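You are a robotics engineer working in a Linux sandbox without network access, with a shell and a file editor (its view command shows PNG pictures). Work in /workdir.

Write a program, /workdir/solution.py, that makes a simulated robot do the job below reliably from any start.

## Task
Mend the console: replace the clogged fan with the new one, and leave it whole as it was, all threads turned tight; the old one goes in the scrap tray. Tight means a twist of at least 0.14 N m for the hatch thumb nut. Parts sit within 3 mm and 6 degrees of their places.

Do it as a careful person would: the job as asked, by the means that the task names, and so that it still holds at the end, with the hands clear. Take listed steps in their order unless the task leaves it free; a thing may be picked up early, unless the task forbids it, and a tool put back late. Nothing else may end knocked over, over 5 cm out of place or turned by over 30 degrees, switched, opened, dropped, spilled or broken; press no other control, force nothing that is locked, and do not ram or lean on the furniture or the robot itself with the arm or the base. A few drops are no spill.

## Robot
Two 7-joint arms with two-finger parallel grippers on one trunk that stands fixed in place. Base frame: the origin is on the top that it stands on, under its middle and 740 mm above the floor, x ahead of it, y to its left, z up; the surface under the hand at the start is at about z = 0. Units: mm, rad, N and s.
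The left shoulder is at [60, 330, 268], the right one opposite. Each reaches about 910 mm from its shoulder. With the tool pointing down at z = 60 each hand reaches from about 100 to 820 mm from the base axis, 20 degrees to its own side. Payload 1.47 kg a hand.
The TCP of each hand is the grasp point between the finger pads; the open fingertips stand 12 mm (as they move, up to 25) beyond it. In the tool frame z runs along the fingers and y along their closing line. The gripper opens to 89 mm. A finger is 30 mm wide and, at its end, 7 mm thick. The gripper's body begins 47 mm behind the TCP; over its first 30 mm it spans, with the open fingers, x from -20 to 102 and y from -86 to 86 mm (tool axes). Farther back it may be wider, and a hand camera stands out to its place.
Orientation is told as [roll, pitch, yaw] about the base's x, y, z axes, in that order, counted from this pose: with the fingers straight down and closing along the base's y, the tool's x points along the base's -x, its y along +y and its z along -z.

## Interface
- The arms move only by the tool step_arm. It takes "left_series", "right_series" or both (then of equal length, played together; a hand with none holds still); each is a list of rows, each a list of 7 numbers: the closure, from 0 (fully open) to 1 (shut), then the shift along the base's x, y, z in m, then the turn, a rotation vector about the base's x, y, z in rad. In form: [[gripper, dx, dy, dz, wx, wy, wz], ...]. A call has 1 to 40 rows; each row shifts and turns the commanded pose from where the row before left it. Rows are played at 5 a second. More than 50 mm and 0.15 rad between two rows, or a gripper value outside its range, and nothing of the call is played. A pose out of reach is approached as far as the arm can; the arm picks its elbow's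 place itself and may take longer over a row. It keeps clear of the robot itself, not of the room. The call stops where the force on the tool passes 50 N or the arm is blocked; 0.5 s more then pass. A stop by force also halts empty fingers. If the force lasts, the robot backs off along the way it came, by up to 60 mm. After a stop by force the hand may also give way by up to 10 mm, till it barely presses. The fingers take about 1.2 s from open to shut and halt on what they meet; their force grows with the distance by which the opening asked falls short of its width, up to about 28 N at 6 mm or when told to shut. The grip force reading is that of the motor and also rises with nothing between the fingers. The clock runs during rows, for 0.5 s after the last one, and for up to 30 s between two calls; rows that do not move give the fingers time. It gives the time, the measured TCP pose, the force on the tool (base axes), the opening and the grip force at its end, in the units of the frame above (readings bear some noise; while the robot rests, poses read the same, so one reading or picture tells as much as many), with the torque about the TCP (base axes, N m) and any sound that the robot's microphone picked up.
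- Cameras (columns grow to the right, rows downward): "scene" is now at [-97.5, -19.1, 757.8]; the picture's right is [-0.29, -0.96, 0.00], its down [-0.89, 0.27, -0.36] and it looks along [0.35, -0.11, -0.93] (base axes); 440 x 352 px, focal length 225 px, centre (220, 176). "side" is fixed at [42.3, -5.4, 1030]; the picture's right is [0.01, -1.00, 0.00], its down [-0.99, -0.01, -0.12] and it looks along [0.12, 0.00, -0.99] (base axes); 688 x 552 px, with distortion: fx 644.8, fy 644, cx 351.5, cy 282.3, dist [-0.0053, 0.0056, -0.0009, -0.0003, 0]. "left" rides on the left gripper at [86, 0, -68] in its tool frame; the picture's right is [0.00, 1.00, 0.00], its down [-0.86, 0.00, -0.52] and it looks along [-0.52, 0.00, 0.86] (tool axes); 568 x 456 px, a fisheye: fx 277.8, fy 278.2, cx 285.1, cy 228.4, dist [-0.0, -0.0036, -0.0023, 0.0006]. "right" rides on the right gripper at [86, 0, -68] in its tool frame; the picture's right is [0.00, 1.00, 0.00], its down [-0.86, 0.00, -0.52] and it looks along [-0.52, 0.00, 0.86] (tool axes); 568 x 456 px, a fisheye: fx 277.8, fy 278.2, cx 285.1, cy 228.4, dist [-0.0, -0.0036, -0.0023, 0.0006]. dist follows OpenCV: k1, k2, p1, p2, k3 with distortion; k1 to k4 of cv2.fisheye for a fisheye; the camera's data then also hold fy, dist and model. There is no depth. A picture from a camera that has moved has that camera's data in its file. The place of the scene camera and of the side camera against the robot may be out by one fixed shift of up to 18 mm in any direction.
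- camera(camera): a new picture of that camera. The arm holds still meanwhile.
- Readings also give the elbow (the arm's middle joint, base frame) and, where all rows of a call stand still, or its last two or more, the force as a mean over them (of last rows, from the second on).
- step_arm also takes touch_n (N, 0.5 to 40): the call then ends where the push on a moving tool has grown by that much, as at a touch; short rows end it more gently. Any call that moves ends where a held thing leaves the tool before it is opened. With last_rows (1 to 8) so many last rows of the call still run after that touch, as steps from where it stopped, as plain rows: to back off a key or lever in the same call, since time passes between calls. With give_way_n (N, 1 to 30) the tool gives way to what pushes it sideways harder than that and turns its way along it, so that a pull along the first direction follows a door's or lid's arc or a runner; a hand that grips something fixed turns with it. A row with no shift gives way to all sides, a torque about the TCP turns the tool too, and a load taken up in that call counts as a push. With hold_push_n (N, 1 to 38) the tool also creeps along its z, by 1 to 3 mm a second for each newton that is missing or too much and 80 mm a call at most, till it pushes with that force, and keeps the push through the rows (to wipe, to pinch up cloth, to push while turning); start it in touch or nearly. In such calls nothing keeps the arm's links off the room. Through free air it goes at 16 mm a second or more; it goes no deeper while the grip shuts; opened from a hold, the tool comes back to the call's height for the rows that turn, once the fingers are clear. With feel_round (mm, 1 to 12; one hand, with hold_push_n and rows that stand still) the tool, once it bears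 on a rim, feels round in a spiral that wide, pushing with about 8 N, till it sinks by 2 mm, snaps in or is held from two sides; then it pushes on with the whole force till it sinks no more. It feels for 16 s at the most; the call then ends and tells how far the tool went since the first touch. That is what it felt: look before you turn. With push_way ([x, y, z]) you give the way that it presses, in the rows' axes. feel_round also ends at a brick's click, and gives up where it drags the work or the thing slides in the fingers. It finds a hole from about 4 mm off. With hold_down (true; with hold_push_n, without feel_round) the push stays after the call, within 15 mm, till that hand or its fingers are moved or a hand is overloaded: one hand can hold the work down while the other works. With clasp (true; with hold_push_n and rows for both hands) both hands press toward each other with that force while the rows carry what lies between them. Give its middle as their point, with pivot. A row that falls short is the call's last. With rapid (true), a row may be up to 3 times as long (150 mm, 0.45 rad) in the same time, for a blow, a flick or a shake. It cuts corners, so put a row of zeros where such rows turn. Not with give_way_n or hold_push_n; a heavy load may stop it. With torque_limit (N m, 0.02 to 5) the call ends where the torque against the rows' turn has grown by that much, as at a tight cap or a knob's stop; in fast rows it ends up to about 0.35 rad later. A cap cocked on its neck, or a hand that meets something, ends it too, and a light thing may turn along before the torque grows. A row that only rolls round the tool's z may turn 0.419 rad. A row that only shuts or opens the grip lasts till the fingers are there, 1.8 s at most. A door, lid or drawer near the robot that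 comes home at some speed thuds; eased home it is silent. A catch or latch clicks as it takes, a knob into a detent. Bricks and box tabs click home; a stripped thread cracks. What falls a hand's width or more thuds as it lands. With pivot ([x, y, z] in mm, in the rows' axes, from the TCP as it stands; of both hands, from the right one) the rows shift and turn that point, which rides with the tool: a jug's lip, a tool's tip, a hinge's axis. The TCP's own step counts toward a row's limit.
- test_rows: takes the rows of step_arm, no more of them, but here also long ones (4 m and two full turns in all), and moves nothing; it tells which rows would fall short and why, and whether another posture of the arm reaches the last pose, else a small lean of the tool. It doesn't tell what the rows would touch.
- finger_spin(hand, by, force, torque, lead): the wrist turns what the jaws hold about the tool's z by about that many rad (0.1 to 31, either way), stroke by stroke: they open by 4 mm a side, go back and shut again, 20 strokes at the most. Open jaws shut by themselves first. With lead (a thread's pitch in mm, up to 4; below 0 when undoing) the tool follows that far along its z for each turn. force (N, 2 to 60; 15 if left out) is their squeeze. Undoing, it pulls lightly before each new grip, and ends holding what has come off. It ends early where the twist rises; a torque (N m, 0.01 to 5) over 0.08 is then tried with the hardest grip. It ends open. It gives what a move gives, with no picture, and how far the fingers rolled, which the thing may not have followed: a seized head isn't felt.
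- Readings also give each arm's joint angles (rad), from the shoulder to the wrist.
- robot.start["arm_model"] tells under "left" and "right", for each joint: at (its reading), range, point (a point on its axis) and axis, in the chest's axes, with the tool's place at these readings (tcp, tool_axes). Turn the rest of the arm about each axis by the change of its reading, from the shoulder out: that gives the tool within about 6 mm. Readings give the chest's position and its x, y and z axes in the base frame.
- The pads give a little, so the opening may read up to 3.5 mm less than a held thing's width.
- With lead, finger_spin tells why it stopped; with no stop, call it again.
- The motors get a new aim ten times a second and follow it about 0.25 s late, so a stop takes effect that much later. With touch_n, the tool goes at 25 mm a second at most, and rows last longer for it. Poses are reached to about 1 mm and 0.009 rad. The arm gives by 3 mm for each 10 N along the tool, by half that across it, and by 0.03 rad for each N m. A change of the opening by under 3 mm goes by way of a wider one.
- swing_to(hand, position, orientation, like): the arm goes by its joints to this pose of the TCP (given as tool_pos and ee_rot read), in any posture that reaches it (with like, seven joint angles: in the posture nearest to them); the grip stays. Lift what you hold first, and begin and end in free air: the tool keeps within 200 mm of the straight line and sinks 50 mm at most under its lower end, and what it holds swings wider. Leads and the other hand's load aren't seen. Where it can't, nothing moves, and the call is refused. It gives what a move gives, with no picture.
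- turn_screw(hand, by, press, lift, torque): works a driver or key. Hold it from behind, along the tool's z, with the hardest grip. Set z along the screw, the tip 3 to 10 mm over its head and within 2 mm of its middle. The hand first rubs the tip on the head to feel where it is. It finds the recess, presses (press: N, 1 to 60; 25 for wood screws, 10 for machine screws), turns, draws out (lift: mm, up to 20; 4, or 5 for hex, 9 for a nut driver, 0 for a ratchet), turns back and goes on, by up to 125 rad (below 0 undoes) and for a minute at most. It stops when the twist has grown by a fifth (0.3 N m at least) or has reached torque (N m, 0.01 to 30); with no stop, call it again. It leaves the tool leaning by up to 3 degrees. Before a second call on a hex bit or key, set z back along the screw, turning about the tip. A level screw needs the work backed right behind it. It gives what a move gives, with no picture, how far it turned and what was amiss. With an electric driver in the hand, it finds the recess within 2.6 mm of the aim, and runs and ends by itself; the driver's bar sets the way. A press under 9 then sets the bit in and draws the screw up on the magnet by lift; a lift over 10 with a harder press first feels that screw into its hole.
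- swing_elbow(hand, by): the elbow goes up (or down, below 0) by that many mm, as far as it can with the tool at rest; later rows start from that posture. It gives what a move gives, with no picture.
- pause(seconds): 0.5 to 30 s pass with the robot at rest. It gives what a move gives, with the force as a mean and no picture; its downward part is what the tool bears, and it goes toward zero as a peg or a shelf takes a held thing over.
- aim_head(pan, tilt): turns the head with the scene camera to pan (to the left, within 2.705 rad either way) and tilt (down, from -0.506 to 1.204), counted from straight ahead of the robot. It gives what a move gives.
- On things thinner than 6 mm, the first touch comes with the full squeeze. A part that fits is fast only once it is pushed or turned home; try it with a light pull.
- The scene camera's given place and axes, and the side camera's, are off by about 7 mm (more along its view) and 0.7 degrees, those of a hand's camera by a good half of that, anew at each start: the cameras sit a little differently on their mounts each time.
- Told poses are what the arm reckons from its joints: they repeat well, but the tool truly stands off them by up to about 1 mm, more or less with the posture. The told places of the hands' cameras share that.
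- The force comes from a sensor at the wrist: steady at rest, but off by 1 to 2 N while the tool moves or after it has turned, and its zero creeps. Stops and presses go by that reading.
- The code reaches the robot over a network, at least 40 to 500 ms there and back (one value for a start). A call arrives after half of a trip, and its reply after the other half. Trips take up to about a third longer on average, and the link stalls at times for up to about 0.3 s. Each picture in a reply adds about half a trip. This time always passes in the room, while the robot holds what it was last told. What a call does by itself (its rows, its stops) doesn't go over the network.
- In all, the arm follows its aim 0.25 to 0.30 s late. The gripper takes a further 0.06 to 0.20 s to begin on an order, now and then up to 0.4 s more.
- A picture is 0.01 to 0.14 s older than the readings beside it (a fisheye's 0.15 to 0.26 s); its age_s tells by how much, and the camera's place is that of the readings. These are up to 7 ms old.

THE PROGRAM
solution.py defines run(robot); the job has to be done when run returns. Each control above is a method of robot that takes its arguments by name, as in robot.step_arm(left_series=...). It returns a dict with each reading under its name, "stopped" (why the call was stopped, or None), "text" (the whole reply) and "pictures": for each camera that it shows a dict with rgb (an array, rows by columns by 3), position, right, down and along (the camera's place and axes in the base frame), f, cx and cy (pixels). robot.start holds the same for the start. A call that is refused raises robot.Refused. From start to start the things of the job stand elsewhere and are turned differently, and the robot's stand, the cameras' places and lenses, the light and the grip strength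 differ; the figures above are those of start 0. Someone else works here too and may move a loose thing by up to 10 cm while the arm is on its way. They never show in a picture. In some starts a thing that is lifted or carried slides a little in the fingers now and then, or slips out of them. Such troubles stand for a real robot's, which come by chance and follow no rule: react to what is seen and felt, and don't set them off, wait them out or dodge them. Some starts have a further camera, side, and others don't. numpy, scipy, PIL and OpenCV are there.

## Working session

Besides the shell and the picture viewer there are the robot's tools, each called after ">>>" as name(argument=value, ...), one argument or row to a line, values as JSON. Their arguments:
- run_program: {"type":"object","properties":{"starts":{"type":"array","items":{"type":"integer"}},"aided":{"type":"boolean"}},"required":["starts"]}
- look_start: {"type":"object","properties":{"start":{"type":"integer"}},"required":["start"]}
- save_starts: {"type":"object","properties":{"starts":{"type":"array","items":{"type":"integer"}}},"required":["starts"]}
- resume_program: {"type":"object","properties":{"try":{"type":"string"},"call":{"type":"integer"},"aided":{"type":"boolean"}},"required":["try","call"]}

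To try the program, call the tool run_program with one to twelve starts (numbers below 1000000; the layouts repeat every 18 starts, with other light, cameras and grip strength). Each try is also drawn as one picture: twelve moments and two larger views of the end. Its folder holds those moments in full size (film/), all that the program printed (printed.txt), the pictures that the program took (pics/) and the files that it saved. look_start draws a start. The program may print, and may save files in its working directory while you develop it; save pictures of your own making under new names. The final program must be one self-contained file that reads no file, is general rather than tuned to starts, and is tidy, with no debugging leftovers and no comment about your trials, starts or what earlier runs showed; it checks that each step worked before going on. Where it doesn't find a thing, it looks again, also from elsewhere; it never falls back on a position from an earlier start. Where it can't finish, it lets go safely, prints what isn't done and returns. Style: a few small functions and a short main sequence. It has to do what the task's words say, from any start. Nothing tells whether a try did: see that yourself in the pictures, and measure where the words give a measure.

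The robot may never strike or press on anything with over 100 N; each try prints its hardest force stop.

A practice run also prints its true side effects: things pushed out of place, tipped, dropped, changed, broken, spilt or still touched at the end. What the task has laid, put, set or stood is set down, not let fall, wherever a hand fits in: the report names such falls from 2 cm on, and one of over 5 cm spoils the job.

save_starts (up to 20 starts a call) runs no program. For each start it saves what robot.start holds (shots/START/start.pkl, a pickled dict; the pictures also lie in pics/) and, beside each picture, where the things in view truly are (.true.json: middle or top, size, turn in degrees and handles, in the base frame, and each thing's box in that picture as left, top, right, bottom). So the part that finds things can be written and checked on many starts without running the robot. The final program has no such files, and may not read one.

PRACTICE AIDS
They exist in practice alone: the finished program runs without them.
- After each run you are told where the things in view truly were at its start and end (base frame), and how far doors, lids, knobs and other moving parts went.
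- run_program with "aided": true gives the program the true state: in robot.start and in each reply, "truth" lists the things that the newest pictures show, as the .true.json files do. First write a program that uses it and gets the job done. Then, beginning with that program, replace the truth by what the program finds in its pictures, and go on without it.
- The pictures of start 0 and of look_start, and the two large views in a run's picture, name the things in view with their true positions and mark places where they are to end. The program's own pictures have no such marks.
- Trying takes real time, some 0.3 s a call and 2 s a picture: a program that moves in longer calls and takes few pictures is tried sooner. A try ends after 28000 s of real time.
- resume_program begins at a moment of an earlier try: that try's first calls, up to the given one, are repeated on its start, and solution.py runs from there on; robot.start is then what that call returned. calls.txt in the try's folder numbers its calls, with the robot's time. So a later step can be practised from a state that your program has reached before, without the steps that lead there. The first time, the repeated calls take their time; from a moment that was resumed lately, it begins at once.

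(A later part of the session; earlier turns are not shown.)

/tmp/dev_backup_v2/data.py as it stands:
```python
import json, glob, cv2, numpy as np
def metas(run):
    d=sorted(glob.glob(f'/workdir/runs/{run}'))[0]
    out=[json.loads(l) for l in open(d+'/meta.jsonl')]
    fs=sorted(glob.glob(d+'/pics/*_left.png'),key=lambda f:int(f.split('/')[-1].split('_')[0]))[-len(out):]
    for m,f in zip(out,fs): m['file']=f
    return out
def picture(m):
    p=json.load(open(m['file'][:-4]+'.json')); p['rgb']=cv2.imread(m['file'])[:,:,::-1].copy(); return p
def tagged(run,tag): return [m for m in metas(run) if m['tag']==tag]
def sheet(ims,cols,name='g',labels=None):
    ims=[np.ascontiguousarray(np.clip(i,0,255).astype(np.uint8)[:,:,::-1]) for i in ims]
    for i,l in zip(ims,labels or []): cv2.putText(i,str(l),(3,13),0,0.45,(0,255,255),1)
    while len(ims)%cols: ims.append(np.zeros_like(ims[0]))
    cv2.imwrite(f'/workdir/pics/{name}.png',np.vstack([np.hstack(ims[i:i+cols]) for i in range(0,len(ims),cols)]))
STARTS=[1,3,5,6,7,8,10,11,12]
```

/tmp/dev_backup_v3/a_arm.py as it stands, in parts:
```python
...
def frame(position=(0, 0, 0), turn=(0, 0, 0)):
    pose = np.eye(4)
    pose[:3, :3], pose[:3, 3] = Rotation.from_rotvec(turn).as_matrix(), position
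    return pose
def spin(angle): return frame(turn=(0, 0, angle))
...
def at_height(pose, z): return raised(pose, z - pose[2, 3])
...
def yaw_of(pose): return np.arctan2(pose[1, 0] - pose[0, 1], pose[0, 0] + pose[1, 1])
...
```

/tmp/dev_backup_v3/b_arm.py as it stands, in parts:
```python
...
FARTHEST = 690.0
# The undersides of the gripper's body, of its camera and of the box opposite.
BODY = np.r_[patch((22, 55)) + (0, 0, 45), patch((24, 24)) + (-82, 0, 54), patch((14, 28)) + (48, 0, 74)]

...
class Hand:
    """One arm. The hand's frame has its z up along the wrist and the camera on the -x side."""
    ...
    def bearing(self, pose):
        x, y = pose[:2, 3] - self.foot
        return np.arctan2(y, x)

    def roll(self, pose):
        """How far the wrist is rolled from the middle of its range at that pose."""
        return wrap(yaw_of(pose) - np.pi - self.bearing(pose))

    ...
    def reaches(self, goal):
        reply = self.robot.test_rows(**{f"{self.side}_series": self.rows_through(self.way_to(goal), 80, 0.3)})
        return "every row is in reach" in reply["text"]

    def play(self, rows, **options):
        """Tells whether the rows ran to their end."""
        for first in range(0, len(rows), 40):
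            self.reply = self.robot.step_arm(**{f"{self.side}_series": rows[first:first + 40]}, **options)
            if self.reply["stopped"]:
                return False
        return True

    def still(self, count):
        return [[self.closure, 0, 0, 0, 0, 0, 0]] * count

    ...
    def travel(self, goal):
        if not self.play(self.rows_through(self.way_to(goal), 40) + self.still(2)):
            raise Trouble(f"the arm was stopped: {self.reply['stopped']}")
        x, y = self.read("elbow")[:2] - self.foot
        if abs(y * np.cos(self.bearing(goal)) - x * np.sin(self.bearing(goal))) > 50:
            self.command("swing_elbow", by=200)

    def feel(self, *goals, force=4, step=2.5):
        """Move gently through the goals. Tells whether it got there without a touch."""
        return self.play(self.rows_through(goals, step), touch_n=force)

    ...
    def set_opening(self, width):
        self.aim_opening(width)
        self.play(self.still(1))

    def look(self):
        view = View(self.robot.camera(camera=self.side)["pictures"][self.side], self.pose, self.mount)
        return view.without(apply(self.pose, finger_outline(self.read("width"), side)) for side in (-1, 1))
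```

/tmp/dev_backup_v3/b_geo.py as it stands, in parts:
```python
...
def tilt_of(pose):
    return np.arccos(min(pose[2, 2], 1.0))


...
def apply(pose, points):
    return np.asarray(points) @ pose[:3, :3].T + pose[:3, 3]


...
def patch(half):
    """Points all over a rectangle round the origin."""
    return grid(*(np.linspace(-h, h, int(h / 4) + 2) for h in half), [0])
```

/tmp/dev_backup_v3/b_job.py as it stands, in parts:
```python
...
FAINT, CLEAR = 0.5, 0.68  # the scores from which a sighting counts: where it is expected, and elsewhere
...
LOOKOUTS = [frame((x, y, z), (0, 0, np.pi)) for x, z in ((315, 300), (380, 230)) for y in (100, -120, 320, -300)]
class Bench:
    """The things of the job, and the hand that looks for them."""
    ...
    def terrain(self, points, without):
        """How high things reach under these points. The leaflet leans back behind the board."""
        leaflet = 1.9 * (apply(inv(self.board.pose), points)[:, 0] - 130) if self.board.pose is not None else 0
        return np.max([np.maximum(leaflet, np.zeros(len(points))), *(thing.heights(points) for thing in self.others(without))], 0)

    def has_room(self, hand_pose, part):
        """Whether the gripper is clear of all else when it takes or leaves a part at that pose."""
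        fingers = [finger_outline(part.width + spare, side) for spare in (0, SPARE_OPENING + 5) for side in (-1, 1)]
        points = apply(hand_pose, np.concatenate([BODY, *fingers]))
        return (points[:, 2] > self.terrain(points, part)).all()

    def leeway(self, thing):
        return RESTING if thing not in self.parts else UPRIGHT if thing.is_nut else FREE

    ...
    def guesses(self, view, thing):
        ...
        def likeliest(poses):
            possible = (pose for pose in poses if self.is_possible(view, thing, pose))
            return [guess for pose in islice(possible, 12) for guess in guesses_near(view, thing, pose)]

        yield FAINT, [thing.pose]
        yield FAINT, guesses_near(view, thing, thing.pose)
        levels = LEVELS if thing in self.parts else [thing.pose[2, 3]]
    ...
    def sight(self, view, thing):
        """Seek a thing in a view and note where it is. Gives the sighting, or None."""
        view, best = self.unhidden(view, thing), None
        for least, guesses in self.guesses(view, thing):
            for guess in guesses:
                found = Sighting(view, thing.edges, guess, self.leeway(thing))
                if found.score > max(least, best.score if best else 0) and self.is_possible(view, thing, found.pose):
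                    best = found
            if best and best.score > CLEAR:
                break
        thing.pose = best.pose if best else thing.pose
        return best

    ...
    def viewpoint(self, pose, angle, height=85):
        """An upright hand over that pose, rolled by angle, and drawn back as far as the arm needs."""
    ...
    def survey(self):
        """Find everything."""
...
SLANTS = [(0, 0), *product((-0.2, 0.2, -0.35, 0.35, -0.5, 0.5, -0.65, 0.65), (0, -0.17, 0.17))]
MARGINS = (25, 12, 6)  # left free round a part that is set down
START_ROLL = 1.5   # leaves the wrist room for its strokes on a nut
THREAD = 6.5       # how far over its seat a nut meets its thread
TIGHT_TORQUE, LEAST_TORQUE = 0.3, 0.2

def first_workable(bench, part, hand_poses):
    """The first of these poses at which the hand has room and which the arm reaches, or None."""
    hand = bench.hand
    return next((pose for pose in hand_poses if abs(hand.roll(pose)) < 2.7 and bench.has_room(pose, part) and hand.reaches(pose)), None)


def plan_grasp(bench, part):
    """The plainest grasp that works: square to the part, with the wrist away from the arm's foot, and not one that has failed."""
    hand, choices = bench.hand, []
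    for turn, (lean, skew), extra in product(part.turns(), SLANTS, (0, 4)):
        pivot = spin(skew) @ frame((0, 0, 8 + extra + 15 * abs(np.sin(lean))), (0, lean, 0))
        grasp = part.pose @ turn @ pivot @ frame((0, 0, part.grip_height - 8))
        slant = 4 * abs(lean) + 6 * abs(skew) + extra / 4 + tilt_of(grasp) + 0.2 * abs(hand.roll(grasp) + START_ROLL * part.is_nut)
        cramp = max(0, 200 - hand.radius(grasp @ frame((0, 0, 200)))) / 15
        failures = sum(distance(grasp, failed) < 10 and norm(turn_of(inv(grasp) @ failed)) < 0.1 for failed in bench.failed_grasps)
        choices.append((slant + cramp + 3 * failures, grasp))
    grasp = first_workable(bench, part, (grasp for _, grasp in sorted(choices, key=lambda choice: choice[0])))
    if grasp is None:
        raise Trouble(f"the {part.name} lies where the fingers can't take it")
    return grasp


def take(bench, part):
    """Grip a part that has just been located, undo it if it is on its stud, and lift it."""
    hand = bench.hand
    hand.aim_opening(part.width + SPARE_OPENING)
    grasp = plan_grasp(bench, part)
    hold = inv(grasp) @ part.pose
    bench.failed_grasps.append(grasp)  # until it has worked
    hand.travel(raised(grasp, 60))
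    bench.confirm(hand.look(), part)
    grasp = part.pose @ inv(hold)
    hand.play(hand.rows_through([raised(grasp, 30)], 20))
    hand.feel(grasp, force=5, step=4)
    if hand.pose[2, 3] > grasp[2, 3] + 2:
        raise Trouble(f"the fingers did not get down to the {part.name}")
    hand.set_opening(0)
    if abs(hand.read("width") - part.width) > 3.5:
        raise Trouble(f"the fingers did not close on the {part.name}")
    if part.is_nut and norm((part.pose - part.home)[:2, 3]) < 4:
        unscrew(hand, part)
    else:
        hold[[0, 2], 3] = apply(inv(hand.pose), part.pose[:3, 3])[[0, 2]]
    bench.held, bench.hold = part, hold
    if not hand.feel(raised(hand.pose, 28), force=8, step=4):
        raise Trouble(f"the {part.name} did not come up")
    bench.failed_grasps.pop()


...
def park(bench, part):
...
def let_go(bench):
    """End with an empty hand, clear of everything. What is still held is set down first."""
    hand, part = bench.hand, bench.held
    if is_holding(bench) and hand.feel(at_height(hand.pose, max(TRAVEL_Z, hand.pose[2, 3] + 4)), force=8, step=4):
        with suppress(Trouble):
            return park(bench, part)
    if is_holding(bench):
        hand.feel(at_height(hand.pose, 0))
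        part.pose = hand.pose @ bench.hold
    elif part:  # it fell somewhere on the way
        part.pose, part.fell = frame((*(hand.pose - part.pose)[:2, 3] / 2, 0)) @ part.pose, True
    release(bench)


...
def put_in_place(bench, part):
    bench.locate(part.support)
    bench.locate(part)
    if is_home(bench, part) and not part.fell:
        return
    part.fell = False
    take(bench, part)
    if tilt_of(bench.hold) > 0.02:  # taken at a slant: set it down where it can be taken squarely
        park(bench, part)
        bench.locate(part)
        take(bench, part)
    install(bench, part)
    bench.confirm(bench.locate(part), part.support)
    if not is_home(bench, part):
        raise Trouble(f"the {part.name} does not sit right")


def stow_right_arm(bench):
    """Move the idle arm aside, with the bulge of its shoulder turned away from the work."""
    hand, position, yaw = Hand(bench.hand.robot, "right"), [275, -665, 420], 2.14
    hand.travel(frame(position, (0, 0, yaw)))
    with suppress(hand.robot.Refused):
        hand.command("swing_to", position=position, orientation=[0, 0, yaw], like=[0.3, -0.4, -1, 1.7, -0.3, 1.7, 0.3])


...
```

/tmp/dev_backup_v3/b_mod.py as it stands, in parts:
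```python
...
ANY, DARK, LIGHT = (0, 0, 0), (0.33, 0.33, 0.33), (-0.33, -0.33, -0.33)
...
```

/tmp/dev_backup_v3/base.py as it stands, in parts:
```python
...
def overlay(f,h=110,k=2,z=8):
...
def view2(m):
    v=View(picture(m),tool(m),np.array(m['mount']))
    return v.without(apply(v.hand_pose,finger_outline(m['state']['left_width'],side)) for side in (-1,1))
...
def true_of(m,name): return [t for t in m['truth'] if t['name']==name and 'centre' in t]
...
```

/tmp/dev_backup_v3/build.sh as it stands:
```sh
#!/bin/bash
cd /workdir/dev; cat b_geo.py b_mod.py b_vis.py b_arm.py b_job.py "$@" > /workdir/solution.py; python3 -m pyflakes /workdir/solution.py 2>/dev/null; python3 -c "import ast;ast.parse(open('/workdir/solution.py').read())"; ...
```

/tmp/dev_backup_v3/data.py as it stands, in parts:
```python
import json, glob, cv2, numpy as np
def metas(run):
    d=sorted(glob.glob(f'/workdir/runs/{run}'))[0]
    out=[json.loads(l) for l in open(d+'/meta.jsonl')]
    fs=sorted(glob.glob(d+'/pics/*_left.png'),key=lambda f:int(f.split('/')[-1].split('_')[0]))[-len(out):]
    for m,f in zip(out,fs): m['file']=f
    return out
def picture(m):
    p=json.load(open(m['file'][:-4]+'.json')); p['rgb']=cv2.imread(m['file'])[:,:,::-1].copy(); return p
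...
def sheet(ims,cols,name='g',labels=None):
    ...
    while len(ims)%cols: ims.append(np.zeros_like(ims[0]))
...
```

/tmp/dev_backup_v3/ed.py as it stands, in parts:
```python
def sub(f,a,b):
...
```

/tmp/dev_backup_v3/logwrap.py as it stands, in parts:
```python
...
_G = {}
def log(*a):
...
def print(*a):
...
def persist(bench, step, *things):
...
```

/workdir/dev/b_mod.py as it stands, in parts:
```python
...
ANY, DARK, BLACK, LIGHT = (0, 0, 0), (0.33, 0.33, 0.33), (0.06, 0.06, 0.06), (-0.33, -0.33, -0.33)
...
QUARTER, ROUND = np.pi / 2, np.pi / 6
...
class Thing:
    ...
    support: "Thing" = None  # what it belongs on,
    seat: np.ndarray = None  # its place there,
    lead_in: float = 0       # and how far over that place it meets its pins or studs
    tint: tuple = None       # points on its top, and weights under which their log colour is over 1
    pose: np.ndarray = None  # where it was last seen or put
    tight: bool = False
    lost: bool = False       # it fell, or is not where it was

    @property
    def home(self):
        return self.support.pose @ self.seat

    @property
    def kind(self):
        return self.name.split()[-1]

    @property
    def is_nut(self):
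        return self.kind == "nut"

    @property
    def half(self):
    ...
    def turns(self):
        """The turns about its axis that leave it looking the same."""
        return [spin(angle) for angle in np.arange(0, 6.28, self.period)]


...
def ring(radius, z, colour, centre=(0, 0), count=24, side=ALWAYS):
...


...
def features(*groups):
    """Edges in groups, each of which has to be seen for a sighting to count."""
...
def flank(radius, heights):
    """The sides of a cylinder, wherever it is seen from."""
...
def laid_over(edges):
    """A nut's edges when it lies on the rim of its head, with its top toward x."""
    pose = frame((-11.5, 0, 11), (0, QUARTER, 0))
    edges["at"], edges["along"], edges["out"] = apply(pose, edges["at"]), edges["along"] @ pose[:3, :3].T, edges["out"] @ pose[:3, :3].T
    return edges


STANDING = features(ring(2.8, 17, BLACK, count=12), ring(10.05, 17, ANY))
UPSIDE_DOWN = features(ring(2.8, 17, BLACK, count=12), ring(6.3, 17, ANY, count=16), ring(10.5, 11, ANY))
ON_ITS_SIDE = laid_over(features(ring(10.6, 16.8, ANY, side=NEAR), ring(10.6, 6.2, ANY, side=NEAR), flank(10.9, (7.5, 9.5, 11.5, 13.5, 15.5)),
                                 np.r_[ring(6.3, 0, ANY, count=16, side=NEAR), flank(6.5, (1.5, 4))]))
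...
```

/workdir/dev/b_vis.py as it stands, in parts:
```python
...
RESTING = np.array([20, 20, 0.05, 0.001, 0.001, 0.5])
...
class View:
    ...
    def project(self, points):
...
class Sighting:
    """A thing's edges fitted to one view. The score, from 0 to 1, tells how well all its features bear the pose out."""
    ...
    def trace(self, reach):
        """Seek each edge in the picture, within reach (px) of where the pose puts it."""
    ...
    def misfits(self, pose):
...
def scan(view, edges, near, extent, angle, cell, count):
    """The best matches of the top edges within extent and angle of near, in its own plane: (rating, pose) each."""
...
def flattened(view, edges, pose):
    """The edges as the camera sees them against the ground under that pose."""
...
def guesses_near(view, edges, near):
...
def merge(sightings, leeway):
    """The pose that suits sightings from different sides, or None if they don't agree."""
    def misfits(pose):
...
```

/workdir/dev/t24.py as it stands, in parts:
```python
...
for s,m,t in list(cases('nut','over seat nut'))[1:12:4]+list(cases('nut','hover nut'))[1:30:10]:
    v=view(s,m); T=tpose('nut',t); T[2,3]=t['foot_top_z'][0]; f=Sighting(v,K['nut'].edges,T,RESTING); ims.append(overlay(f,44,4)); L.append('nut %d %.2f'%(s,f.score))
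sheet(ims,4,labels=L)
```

View /workdir/pics/g.png

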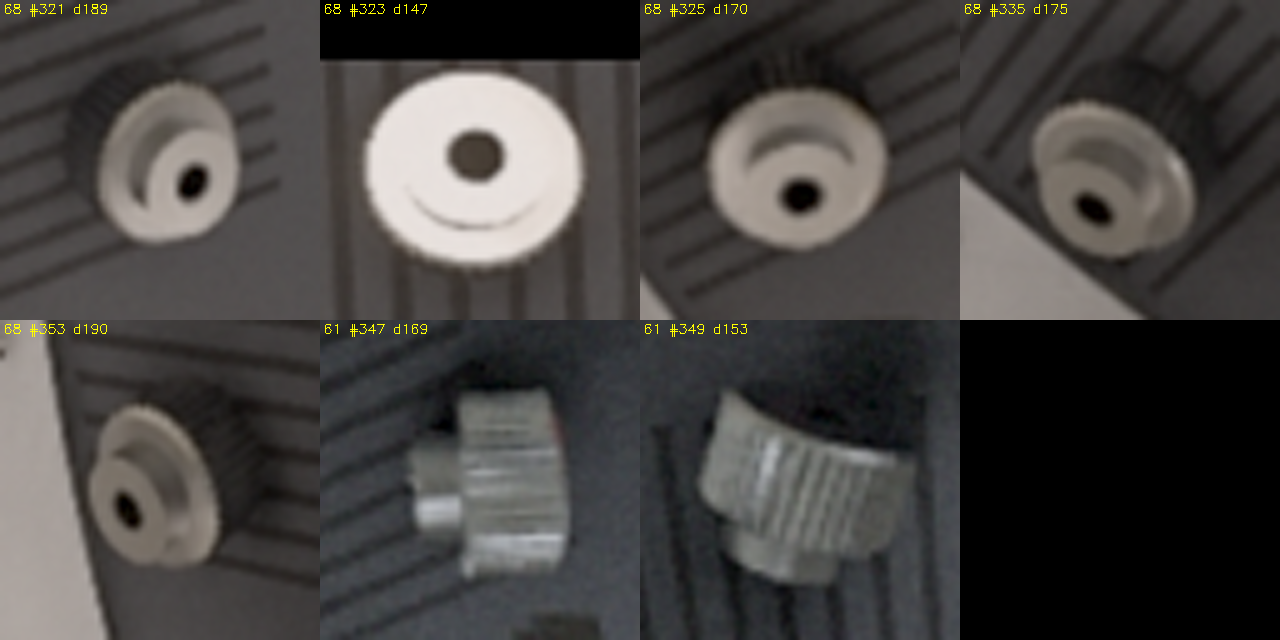

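```bash
cd /workdir/dev; cat > e1.py <<'EOF'
from ed import sub
sub('b_mod.py','''    """A nut's edges when it lies on the rim of its head, with its top toward x."""
    pose = frame((-11.5, 0, 11), (0, QUARTER, 0))''','''    """A nut's edges when it lies on the rim of its head, with its top toward -x."""
    pose = frame((15.5, 0, 11), (0, -QUARTER, 0))''')
sub('b_mod.py','''    @property
    def half(self):''','''    @property
    def is_toppled(self):
        return self.is_nut and self.edges is not STANDING

    @property
    def half(self):''')
sub('b_mod.py','''        return [spin(angle) for angle in np.arange(0, 6.28, self.period)]''','''        return [spin(angle) for angle in np.arange(0, 6.28, np.pi if self.edges is ON_ITS_SIDE else self.period)]''')
sub('b_arm.py','''# The undersides of the gripper's body, of its camera and of the box opposite.
BODY = np.r_[patch((22, 55)) + (0, 0, 45), patch((24, 24)) + (-82, 0, 54), patch((14, 28)) + (48, 0, 74)]''',
'''# The undersides of the gripper's body, of its camera and of the box opposite, and the wrist.
BODY = np.r_[patch((22, 55)) + (0, 0, 45), patch((24, 24)) + (-82, 0, 54), patch((14, 28)) + (48, 0, 74),
             np.concatenate([ring(50, z, ANY)["at"] for z in (150, 220, 290)])]''')
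sub('b_job.py','''            return [guess for pose in islice(possible, 12) for guess in guesses_near(view, thing, pose)]

        yield FAINT, [thing.pose]
        yield FAINT, guesses_near(view, thing, thing.pose)''','''            return [guess for pose in islice(possible, 12) for guess in guesses_near(view, thing.edges, pose)]

        yield FAINT, [(thing.edges, thing.pose)]
        yield FAINT, guesses_near(view, thing.edges, thing.pose)''')
sub('b_job.py','''            for guess in guesses:
                found = Sighting(view, thing.edges, guess, self.leeway(thing))''','''            for edges, guess in guesses:
                found = Sighting(view, edges, guess, self.leeway(thing))''')
sub('b_job.py','''MARGINS = (25, 12, 6)  # left free round a part that is set down
''','''MARGINS = (25, 12, 6)  # left free round a part that is set down
# A toppled nut is taken at the first lean, and set down with the hand in the second pose: a quarter turn on.
TIPPING_LEAN, TIPPED = -0.35, frame((16, 0, 27), (0, 1.1, 0))
''')
sub('b_job.py','''    return next((pose for pose in hand_poses if abs(hand.roll(pose)) < 2.7 and bench.has_room(pose, part) and hand.reaches(pose)), None)''',
'''    roomy = (pose for pose in hand_poses if abs(hand.roll(pose)) < 2.7 and bench.has_room(pose, part))
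    return next(filter(hand.reaches, islice(roomy, 150)), None)''')
sub('b_job.py','''    hand, choices = bench.hand, []
    for turn,''','''    hand, choices = bench.hand, []
    best_roll = 0 if not part.is_nut or part.is_toppled else -START_ROLL if is_on_stud(part) else START_ROLL
    for turn,''')
sub('b_job.py','''        slant = 4 * abs(lean) + 6 * abs(skew) + extra / 4 + tilt_of(grasp) + 0.2 * abs(hand.roll(grasp) + START_ROLL * part.is_nut)
''','''        slant = 4 * abs(lean - TIPPING_LEAN * part.is_toppled) + 6 * abs(skew) + extra / 4 + tilt_of(grasp)
        twist = 0.2 * abs(hand.roll(grasp) - best_roll) + abs(yaw_of(turn)) * (part.edges is ON_ITS_SIDE)
''')
sub('b_job.py','choices.append((slant + cramp + 3 * failures, grasp))','choices.append((slant + twist + cramp + 3 * failures, grasp))')
sub('b_job.py','''def plan_grasp(bench, part):''','''def is_on_stud(part):
    return part.is_nut and norm((part.pose - part.home)[:2, 3]) < 4


def plan_grasp(bench, part):''')
sub('b_job.py','''    if part.is_nut and norm((part.pose - part.home)[:2, 3]) < 4:
        unscrew''','''    if is_on_stud(part):
        unscrew''')
sub('b_job.py','''    bench.held, bench.hold = part, hold
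''','''    bench.held, bench.hold = part, inv(TIPPED) if part.is_toppled else hold
''')
sub('b_job.py','part.pose, part.fell = frame','part.pose, part.lost = frame')
sub('b_job.py','not part.fell:','not part.lost:')
sub('b_job.py','    part.fell = False\n','    part.lost = False\n')
EOF
python3 e1.py
cat > exp4.py <<'EOF'


def _from_truth(bench, nut):
    c = [t for t in _G['truth'] if t['name'] == 'hatch thumb nut' and 'centre' in t]
    twin = [n for n in bench.nuts if n is not nut][0]
    c = [t for t in c if norm(np.array(t['centre'][:2]) - twin.pose[:2, 3]) > 8]
    if not c: return False
    t = c[0]; tilt = t.get('tilt', 0); x, y, z = t['centre']
    log('   TRUTH', t)
    if 30 < tilt < 150:
        nut.edges = ON_ITS_SIDE; nut.pose = frame((x, y, z - 11), (0, 0, np.radians(t['yaw'] - 90))) @ frame((-7, 0, 0))
    else:
        nut.edges = UPSIDE_DOWN if tilt > 90 else STANDING; nut.pose = frame((x, y, z - 8.5))
    g = bench.terrain(nut.pose[None, :3, 3], nut)[0]
    if abs(g - nut.pose[2, 3]) < 1.6: nut.pose = at_height(nut.pose, g)
    return True


def _photo(bench, nut):
    hand = bench.hand
    for k, view in enumerate([bench.viewpoint(nut.pose, 0.6), bench.viewpoint(at_height(nut.pose, 0), -0.8, 220), *LOOKOUTS[:3]]):
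        hand.robot.tag = 'far'; hand.travel(view); hand.look()
        if _from_truth(bench, nut): break
    for a in (-0.6, 0.6):
        hand.robot.tag = 'near'; hand.travel(bench.viewpoint(nut.pose, a)); hand.look()
    _from_truth(bench, nut); hand.robot.tag = 'confirm'


def _drop(bench, nut, xy, lean, z=135):
    hand = bench.hand
    p = frame((*xy, z)); p = p @ spin(hand.bearing(p) + np.pi + _rng.uniform(-1.2, 1.2)) @ frame(turn=(0, lean, 0))
    hand.travel(at_height(p, max(z, 135)))
    if z < 135: hand.feel(p, step=4)
    hand.set_opening(40); bench.held = None; hand.play(hand.still(6))
    nut.pose = frame((*xy, bench.terrain(np.array([[*xy, 0]]), nut)[0])); log('   DROP at', np.round(xy), lean, z)
    hand.travel(at_height(hand.pose, 140))


def _run(robot):
    global _rng, TIPPING_LEAN
    bench = Bench(Hand(robot, "left")); hand = bench.hand
    _rng = np.random.default_rng(int(abs(hand.pose[0, 3]) * 10))
    stow_right_arm(bench); bench.survey()
    nut = bench.nuts[0]; W = bench.console.pose
    persist(bench, set_aside, nut)
    Bench.confirm = lambda *a: None
    _photo(bench, nut)
    plan = ['top', 'tip', 'tip', 'hatch', 'tip', 'board', 'hatch', 'tip', 'board', 'top', 'hatch', 'tip', 'tip']
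    for action in plan:
        log('=== ACTION', action, 'toppled', nut.is_toppled, 'side', nut.edges is ON_ITS_SIDE)
        try:
            take(bench, nut)
            now = tilt_of(hand.pose) * -1
            extra = 0 if nut.is_toppled and _rng.random() < 0.7 else _rng.uniform(0.7, 1.0)
            if action == 'tip':
                if not nut.is_toppled: bench.hold = inv(TIPPED)
                park(bench, nut)
            elif action == 'top': _drop(bench, nut, apply(W, (_rng.uniform(-30, 50), -120, 0))[:2], now + extra, 125)
            elif action == 'hatch': _drop(bench, nut, apply(W, (_rng.choice([-40, 40]), -65, 0))[:2], now + extra, 122)
            else: _drop(bench, nut, apply(W, (_rng.uniform(60, 90), -240, 0))[:2], now + extra, 50)
        except Trouble as t:
            print('trouble', t); let_go(bench)
        _photo(bench, nut)
EOF
./build.sh logwrap.py exp4.py; python3 undefined.py; sed -i 's/^    if _G.get(.truth.) and all(n.tight for n in b.nuts):/    if _G.get("truth") and all(n.tight for n in b.nuts):/' logwrap.py
```

```text
1155 /workdir/solution.py
undefined _rng _drop
undefined _rng _run
unused {'NUT_ATTITUDES', 'nut_guesses'}
longest 210
```

>>> run_program(
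  starts=[67,61],
  aided=true,
)

```text
start 67: the program ran to its end; ended at 709 s after 306 calls; force stops 0; side effects: none; picture: runs/027_start67/film.png
truly, at the start (base frame, mm): new fan middle [270.0, 218.0, 14.0], turned -13.0 degrees; service hatch middle [287.0, -5.0, 83.0], turned -90.0 degrees; hatch thumb nut middle [287.0, 70.0, 85.0], turned -90.0 degrees; hatch thumb nut middle [287.0, -80.0, 85.0], turned -90.0 degrees; scrap tray top [257.0, -275.0, 10.0], turned -90.0 degrees; console leaflet middle [565.0, 87.0, 133.0], turned -96.0 degrees; game console middle [287.0, -35.0, 47.0], turned -90.0 degrees; scrap tray middle [257.0, -275.0, 20.0], turned -90.0 degrees; beige kit board middle [312.0, 10.0, 3.0], turned -90.0 degrees
truly, at the end (base frame, mm): new fan middle [270.0, 218.0, 14.0], turned -13.0 degrees; service hatch middle [287.0, -5.0, 84.0], turned -90.0 degrees; hatch thumb nut middle [287.0, 70.0, 85.0], turned -90.0 degrees; hatch thumb nut middle [287.0, -139.0, 85.0], turned -91.0 degrees; scrap tray top [257.0, -275.0, 10.0], turned -90.0 degrees; game console middle [287.0, -35.0, 47.0], turned -90.0 degrees; scrap tray middle [257.0, -275.0, 20.0], turned -90.0 degrees; beige kit board middle [312.0, 10.0, 3.0], turned -90.0 degrees; console leaflet middle [565.0, 87.0, 133.0], turned -96.0 degrees; insulating tape middle [660.0, -310.0, 10.0], turned -90.0 degrees
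trouble the fingers did not close on the thumb nut
trouble the fingers did not close on the thumb nut
trouble the thumb nut did not come up

start 61: the program ran to its end; ended at 698 s after 293 calls; force stops 0; side effects: none; picture: runs/027_start61/film.png
truly, at the start (base frame, mm): new fan middle [199.0, 243.0, 14.0], turned -121.0 degrees; service hatch middle [287.0, -5.0, 83.0], turned -90.0 degrees; hatch thumb nut middle [287.0, 70.0, 85.0], turned -90.0 degrees; hatch thumb nut middle [287.0, -80.0, 85.0], turned -90.0 degrees; scrap tray top [257.0, -275.0, 10.0], turned -90.0 degrees; console leaflet middle [577.0, 131.0, 133.0], turned -81.0 degrees; beige kit board middle [312.0, 10.0, 3.0], turned -90.0 degrees; game console middle [287.0, -35.0, 47.0], turned -90.0 degrees; scrap tray middle [257.0, -275.0, 20.0], turned -90.0 degrees; insulating tape middle [660.0, -310.0, 10.0], turned -90.0 degrees; mug middle [630.0, -450.0, 48.0], turned -50.0 degrees
truly, at the end (base frame, mm): new fan middle [199.0, 243.0, 14.0], turned -121.0 degrees; service hatch middle [287.0, -5.0, 84.0], turned -90.0 degrees; hatch thumb nut middle [287.0, 70.0, 85.0], turned -90.0 degrees; hatch thumb nut middle [331.0, -142.0, 83.0], turned 163.0 degrees; scrap tray top [257.0, -275.0, 10.0], turned -90.0 degrees; game console middle [287.0, -35.0, 47.0], turned -90.0 degrees; scrap tray middle [257.0, -275.0, 20.0], turned -90.0 degrees; beige kit board middle [312.0, 10.0, 3.0], turned -90.0 degrees; console leaflet middle [577.0, 131.0, 133.0], turned -81.0 degrees; insulating tape middle [660.0, -310.0, 10.0], turned -90.0 degrees; mug middle [630.0, -450.0, 48.0], turned -50.0 degrees
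```

```bash
cd /workdir/dev; for s in 67 61; do echo "---- $s"; awk '/=== ACTION/{f=1} f' /workdir/runs/027_start$s/log.txt | grep -E "ACTION|TRUTH|DROP|PRINT|first_workable" | sed -e "s/'name': 'hatch thumb nut', //; s/'size': .22.0, 22.0, 17.0., //; s/'foot_top_z'//" | uniq | cut -c1-150; grep -c " test " /workdir/runs/027_start$s/log.txt; done
```

```text
---- 67
=== ACTION top toppled False side False
   > first_workable [281.0 -130.0 100.5] yaw -150.0 tilt 0.0 0.0s
   DROP at [ 291. -124.] 0.7182080841127494 125
   TRUTH {'centre': [290.0, -139.0, 85.0], 'yaw': -27.0, 'tilt': 47, : [68.0, 101.0]}
=== ACTION tip toppled True side True
   > first_workable [296.1 -127.1 104.5] yaw -117.0 tilt 20.1 0.0s
PRINT trouble the fingers did not close on the thumb nut
   TRUTH {'centre': [290.0, -143.0, 85.0], 'yaw': 59.0, 'tilt': 90, : [72.0, 98.0]}
=== ACTION tip toppled True side True
   > first_workable [278.6 -136.1 104.5] yaw -31.0 tilt 20.1 0.0s
   > first_workable [265.9 -129.6 101.0] yaw -179.8 tilt 63.0 0.1s
   TRUTH {'centre': [284.0, -131.0, 83.0], 'yaw': -164.0, 'tilt': 0, : [74.0, 91.0]}
=== ACTION hatch toppled False side False
   > first_workable [284.0 -131.0 100.5] yaw -150.0 tilt 0.0 0.0s
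   DROP at [247. -70.] 0.9023551564459527 122
   TRUTH {'centre': [244.0, -86.0, 88.0], 'yaw': 57.0, 'tilt': 47, : [71.0, 104.0]}
=== ACTION tip toppled True side True
   > first_workable [232.8 -78.7 107.5] yaw -33.0 tilt 20.1 0.0s
PRINT trouble the fingers did not close on the thumb nut
   TRUTH {'centre': [247.0, -87.0, 88.0], 'yaw': -32.0, 'tilt': 90, : [75.0, 101.0]}
=== ACTION board toppled True side True
   > first_workable [255.4 -73.5 108.4] yaw -122.0 tilt 28.6 0.0s
   DROP at [ 361. -244.] -0.49701474867492335 50
   TRUTH {'centre': [347.0, -241.0, 17.0], 'yaw': -91.0, 'tilt': 47, : [0.0, 33.0]}
=== ACTION hatch toppled True side True
   > first_workable [357.7 -241.2 35.2] yaw 179.0 tilt 11.5 0.0s
   DROP at [327. -69.] -0.19902231252322936 122
   TRUTH {'centre': [315.0, -75.0, 88.0], 'yaw': 26.0, 'tilt': 90, : [77.0, 99.0]}
=== ACTION tip toppled True side True
   > first_workable [315.8 -76.7 112.4] yaw 116.0 tilt 28.6 0.0s
   > first_workable [295.9 -129.5 101.0] yaw -179.8 tilt 63.0 0.1s
   TRUTH {'centre': [322.0, -130.0, 83.0], 'yaw': 3.0, 'tilt': 0, : [74.0, 91.0]}
=== ACTION board toppled False side False
   > first_workable [322.0 -130.0 100.5] yaw -150.0 tilt 0.0 0.0s
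   DROP at [ 370. -244.] 0.8797472769923712 50
   TRUTH {'centre': [382.0, -250.0, 17.0], 'yaw': 3.0, 'tilt': 90, : [3.0, 32.0]}
=== ACTION top toppled True side True
   > first_workable [381.6 -243.0 32.6] yaw -87.0 tilt 0.0 0.0s
   DROP at [ 271. -124.] -0.004472133569833685 125
   TRUTH {'centre': [269.0, -114.0, 85.0], 'yaw': 56.0, 'tilt': 90, : [70.0, 101.0]}
=== ACTION hatch toppled True side True
   > first_workable [257.9 -106.5 108.5] yaw -34.0 tilt 20.1 0.0s
PRINT trouble the thumb nut did not come up
   TRUTH {'centre': [273.0, -153.0, 85.0], 'yaw': -91.0, 'tilt': 90, : [70.0, 100.0]}
=== ACTION tip toppled True side True
   > first_workable [286.3 -153.2 104.5] yaw 179.0 tilt 20.1 0.0s
   > first_workable [276.0 -139.6 101.0] yaw -179.8 tilt 63.0 0.0s
   TRUTH {'centre': [294.0, -139.0, 83.0], 'yaw': -41.0, 'tilt': 0, : [74.0, 91.0]}
=== ACTION tip toppled False side False
   > first_workable [294.0 -139.0 100.5] yaw -150.0 tilt 0.0 0.0s
   > first_workable [276.0 -139.6 101.0] yaw -179.8 tilt 63.0 0.0s
   TRUTH {'centre': [287.0, -139.0, 85.0], 'yaw': -91.0, 'tilt': 90, : [72.0, 99.0]}
20
---- 61
=== ACTION top toppled False side False
   > first_workable [291.0 -131.0 100.5] yaw -150.0 tilt 0.0 0.0s
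   DROP at [ 317. -125.] 0.7450868494171401 125
   TRUTH {'centre': [323.0, -136.0, 85.0], 'yaw': 19.0, 'tilt': 47, : [68.0, 101.0]}
=== ACTION tip toppled True side True
   > first_workable [322.8 -135.4 104.5] yaw 109.0 tilt 20.1 0.0s
   > first_workable [304.7 -130.8 101.0] yaw 179.9 tilt 63.0 0.0s
   TRUTH {'centre': [316.0, -132.0, 83.0], 'yaw': 109.0, 'tilt': 180, : [74.0, 91.0]}
=== ACTION tip toppled True side False
   > first_workable [319.2 -137.5 104.5] yaw 120.0 tilt 20.1 0.0s
   > first_workable [304.6 -140.8 101.0] yaw 179.9 tilt 63.0 0.0s
   TRUTH {'centre': [324.0, -141.0, 85.0], 'yaw': 92.0, 'tilt': 90, : [72.0, 99.0]}
=== ACTION hatch toppled True side True
   > first_workable [310.7 -141.5 104.5] yaw 2.0 tilt 20.1 0.0s
   DROP at [247. -70.] -0.34503478109107294 122
   TRUTH {'centre': [234.0, -66.0, 88.0], 'yaw': -105.0, 'tilt': 90, : [74.0, 101.0]}
=== ACTION tip toppled True side True
   > first_workable [246.9 -69.5 107.5] yaw 165.0 tilt 20.1 0.0s
   > first_workable [264.7 -130.7 101.0] yaw 179.9 tilt 63.0 0.2s
   TRUTH {'centre': [283.0, -131.0, 83.0], 'yaw': -15.0, 'tilt': 180, : [74.0, 91.0]}
=== ACTION board toppled True side False
   > first_workable [286.2 -136.5 104.5] yaw 120.0 tilt 20.1 0.0s
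   DROP at [ 367. -245.] -0.3490054960375685 50
   TRUTH {'centre': [363.0, -221.0, 15.0], 'yaw': 6.0, 'tilt': 180, : [6.0, 23.0]}
=== ACTION hatch toppled True side False
   > first_workable [363.0 -227.3 36.8] yaw 90.0 tilt 20.1 0.0s
   DROP at [327. -70.] 0.35497952584090237 122
   TRUTH {'centre': [338.0, -81.0, 86.0], 'yaw': 63.0, 'tilt': 180, : [77.0, 94.0]}
=== ACTION tip toppled True side False
   > first_workable [341.2 -86.5 107.5] yaw 120.0 tilt 20.1 0.0s
   > first_workable [340.7 -114.8 101.0] yaw 89.9 tilt 63.0 0.2s
   TRUTH {'centre': [342.0, -134.0, 85.0], 'yaw': -3.0, 'tilt': 90, : [70.0, 101.0]}
=== ACTION board toppled True side True
   > first_workable [342.7 -120.7 104.5] yaw -93.0 tilt 20.1 0.0s
   DROP at [ 360. -245.] -0.3440125610485291 50
   TRUTH {'centre': [360.0, -232.0, 17.0], 'yaw': 169.0, 'tilt': 90, : [2.0, 32.0]}
=== ACTION top toppled True side True
   > first_workable [358.0 -242.5 35.4] yaw 79.0 tilt 11.5 0.0s
   DROP at [ 320. -125.] -0.20402175081144816 125
   TRUTH {'centre': [311.0, -98.0, 85.0], 'yaw': -132.0, 'tilt': 168, : [73.0, 96.0]}
=== ACTION hatch toppled True side False
   > first_workable [314.2 -103.5 107.0] yaw 120.0 tilt 20.1 0.0s
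   DROP at [327. -70.] -0.3470221212015192 122
   TRUTH {'centre': [322.0, -65.0, 86.0], 'yaw': -129.0, 'tilt': 180, : [77.0, 94.0]}
=== ACTION tip toppled True side False
   > first_workable [325.2 -70.5 107.5] yaw 120.0 tilt 20.1 0.0s
   > first_workable [330.7 -114.8 101.0] yaw 89.9 tilt 63.0 0.1s
   TRUTH {'centre': [330.0, -134.0, 85.0], 'yaw': -178.0, 'tilt': 90, : [72.0, 99.0]}
=== ACTION tip toppled True side True
   > first_workable [330.5 -147.3 104.5] yaw 92.0 tilt 20.1 0.0s
   > first_workable [330.7 -124.8 101.0] yaw 89.9 tilt 63.0 0.0s
   TRUTH {'centre': [331.0, -142.0, 83.0], 'yaw': 163.0, 'tilt': 0, : [74.0, 91.0]}
23
```

```bash
cd /workdir/dev; cat > nutdata.py <<'EOF'
from base import *
def nut_sets(runs):
    out=[]
    for run in runs:
        M=metas(run)
        for i,m in enumerate(M[:-1]):
            if m['tag']=='near' and M[i+1]['tag']=='near':
                twin=np.array(m['poses'][-1])[:2,3]
                t=[t for t in true_of(M[i+1],'hatch thumb nut') if norm(np.array(t['centre'][:2])-twin)>8]
                far=[]; j=i-1
                while M[j]['tag']=='far': far.insert(0,M[j]); j-=1
                if t: out.append(dict(run=run,near=[m,M[i+1]],far=far,confirm=M[i+2] if i+2<len(M) and M[i+2]['tag']=='confirm' else None,t=t[0]))
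    return out
def crop(v,P,h=30,k=4):
    c=v.project(np.array(P,float)).astype(int); im=cv2.copyMakeBorder(v.rgb,h,h,h,h,0)[c[1]:c[1]+2*h,c[0]:c[0]+2*h]
    return cv2.resize(255*(im/255)**0.7,None,fx=k,fy=k,interpolation=cv2.INTER_CUBIC)
EOF
cat > t56.py <<'EOF'
from nutdata import *
ims=[];lab=[]
for i,d in enumerate(nut_sets(['027_start67','027_start61'])):
    for m in d['near']:
        ims.append(crop(view2(m),d['t']['centre'],28,3)); lab.append(f"{i} t{d['t'].get('tilt',0)} y{d['t']['yaw']:.0f}")
sheet(ims,8,labels=lab)
EOF
python3 t56.py
```

```text
(no output)
```

View /workdir/pics/g.png

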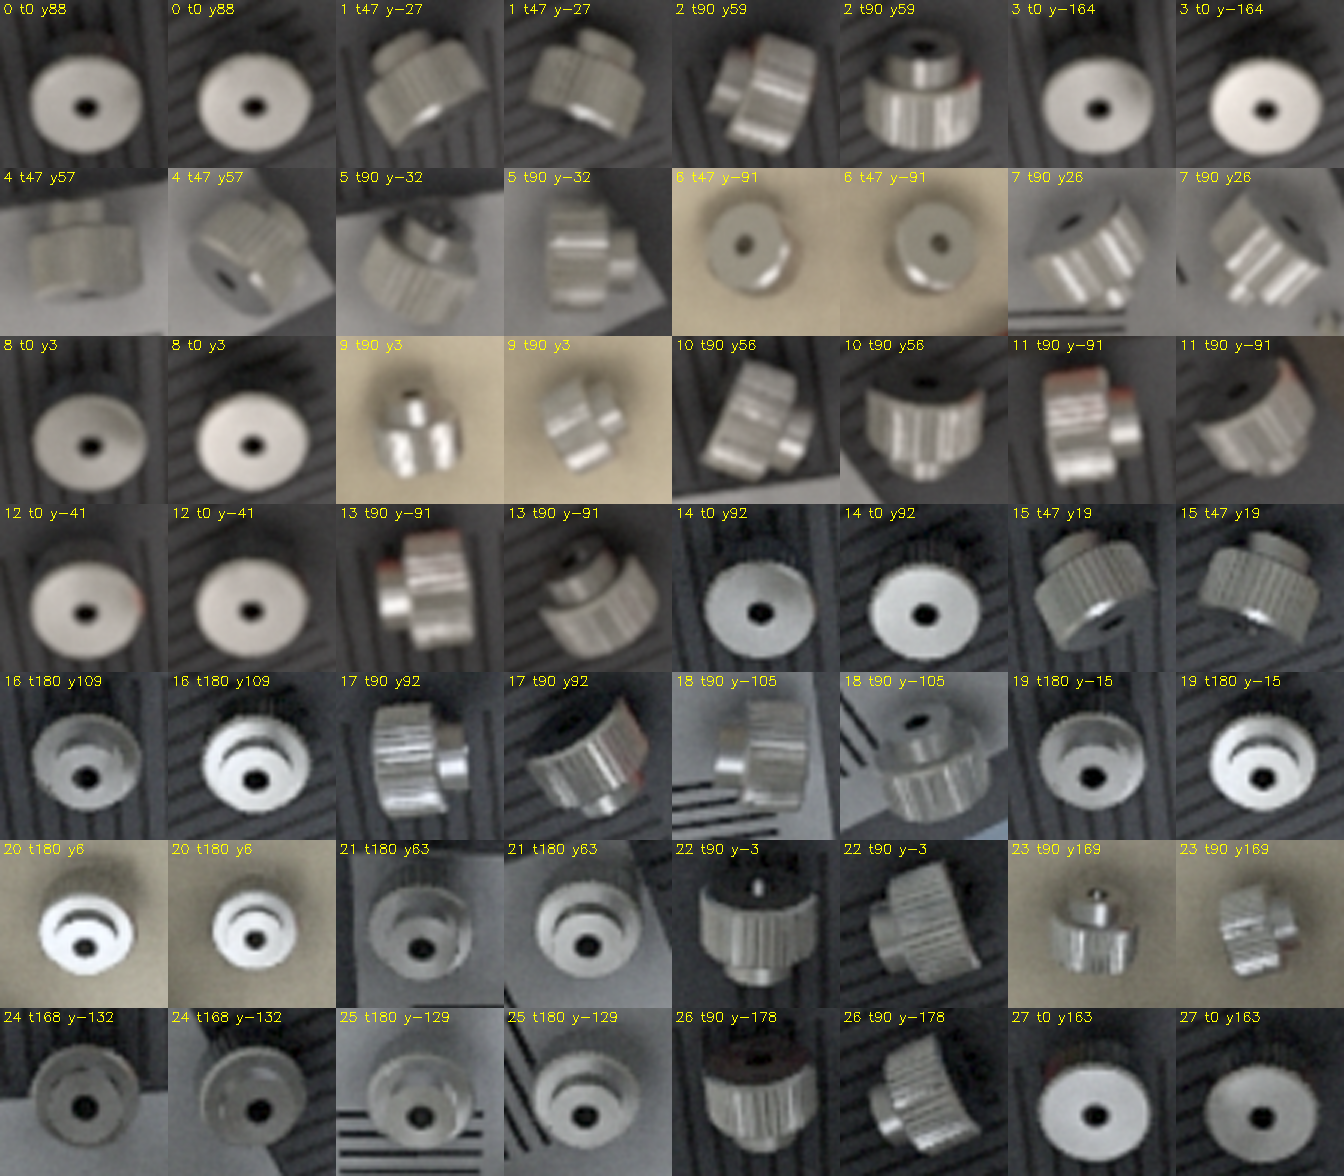

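```bash
cd /workdir/dev; cat > t57.py <<'EOF'
from nutdata import *
D=nut_sets(['027_start67','027_start61'])
def model(p,col=LIGHT):
    zt,zb,R,Rf,rc,zc=p
    return [ring(R,zt,col,side=(0.1,1)),ring(R,zb,col,side=(0.1,1)),flank(Rf,(7,9,11,13,15)),ring(rc,zc,col,count=16,side=(0.1,1)),flank(rc,(1.5,3))]
def posed(groups,tilt):
    e=features(*groups); e['colour']=LIGHT
    P=frame((0,0,11),(0,-tilt,0))@frame((0,0,-8.5))
    e['at'],e['along'],e['out']=apply(P,e['at']),e['along']@P[:3,:3].T,e['out']@P[:3,:3].T
    return e
p0=np.array([16.5,5.5,10.6,10.9,6.4,0.])
ims=[];lab=[];res=collections.defaultdict(list); H={}
for i,d in enumerate(D):
    t=d['t']; tilt=np.radians(t.get('tilt',0))
    if not 0.5<tilt<2 or t['centre'][2]!=85: continue
    V=[view2(m) for m in d['near']]; e=posed(model(p0),tilt); g=frame((*t['centre'][:2],74))
    def sc(y):
        r=0
        for v in V:
            f=flattened(v,e,g@spin(y)); r+=scan(v,f,g@spin(y),2,0,0.7,1)[0][0]
        return r
    y=max(np.arange(72)*np.pi/36,key=sc)
    F=[Sighting(v,e,g@spin(y),RESTING) for v in V]; pose=merge(F,RESTING)
    if pose is None: print(i,'no merge',[f.score for f in F]); pose=F[1].pose
    H[i]=yaw_of(pose)
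    print(i,t['tilt'],t['yaw'],np.degrees(yaw_of(pose)).round(),pose[:2,3]-t['centre'][:2],[round(f.score,2) for f in F])
    for f in F:
        f.pose=pose; f.trace(2); ims.append(overlay(f,28,4,11)); lab.append(f'{i} {f.score:.2f}')
        scale=norm(f.view.pose[:3,3]-pose[:3,3])/278
        for k in range(5):
            s=(f.edges['feature']==k)&(f.strength>0.9)
            if s.sum()>1: res[k].append(-np.median(f.misfits(pose)[s])*scale)
for k in res: print(k,np.round(res[k],1),np.median(res[k]))
sheet(ims,6,labels=lab)
EOF
python3 t57.py
```

```text
1 47 -27.0 -173.0 [-1.71 -0.1 ] [np.float64(0.4), np.float64(0.47)]
2 90 59.0 -32.0 [0.44 0.43] [np.float64(0.37), np.float64(0.35)]
10 90 56.0 146.0 [0.62 0.42] [np.float64(0.44), np.float64(0.46)]
11 90 -91.0 -179.0 [0.45 0.66] [np.float64(0.35), np.float64(0.45)]
13 90 -91.0 0.0 [-0.28  0.16] [np.float64(0.67), np.float64(0.34)]
15 47 19.0 -174.0 [ 0.2  -0.65] [np.float64(0.38), np.float64(0.52)]
17 90 92.0 -180.0 [-0.01  0.17] [np.float64(0.45), np.float64(0.61)]
22 90 -3.0 175.0 [-0.05 -0.38] [np.float64(0.38), np.float64(0.53)]
26 no merge [np.float64(0.488672923839425), np.float64(0.32058742621453434)]
26 90 -178.0 14.0 [-0.78  0.28] [np.float64(0.49), np.float64(0.32)]
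0 [ 0.3 -0.1 -0.3 -0.1  1.   0.   0.9 -0.2 -0.3  0.  -0.   0.   0.3 -0.6 -0.2 -0.2  0.3] -0.02862143795086839
1 [ 0.3 -0.4  0.7 -0.2 -0.1 -0.1 -0.2 -0.4  0.6  0.1 -0.3 -0.5 -0.4 -0.3  0.3  1.   0.3] -0.12894102191655293
2 [-0.1  0.  -0.   0.2 -0.2 -0.1  0.  -0.1 -0.1 -0.1 -0.4 -0.4  0.1  0.2  0.1 -0.4  0.4 -0. ] -0.048860445186632365
3 [-1.2  0.6  0.3  0.2  0.1  0.1  0.   0.2  1.1  0.1  0.1  0.2  0.1 -0. ] 0.1251481208459743
4 [-0.3 -0.2  0.2  0.2  0.1 -0.4  0.8  0.3  0.1  0.2 -0.7 -0.4 -0.2 -0.2  0.1 -0.2  0.4  1.1] 0.07238886060769448
```

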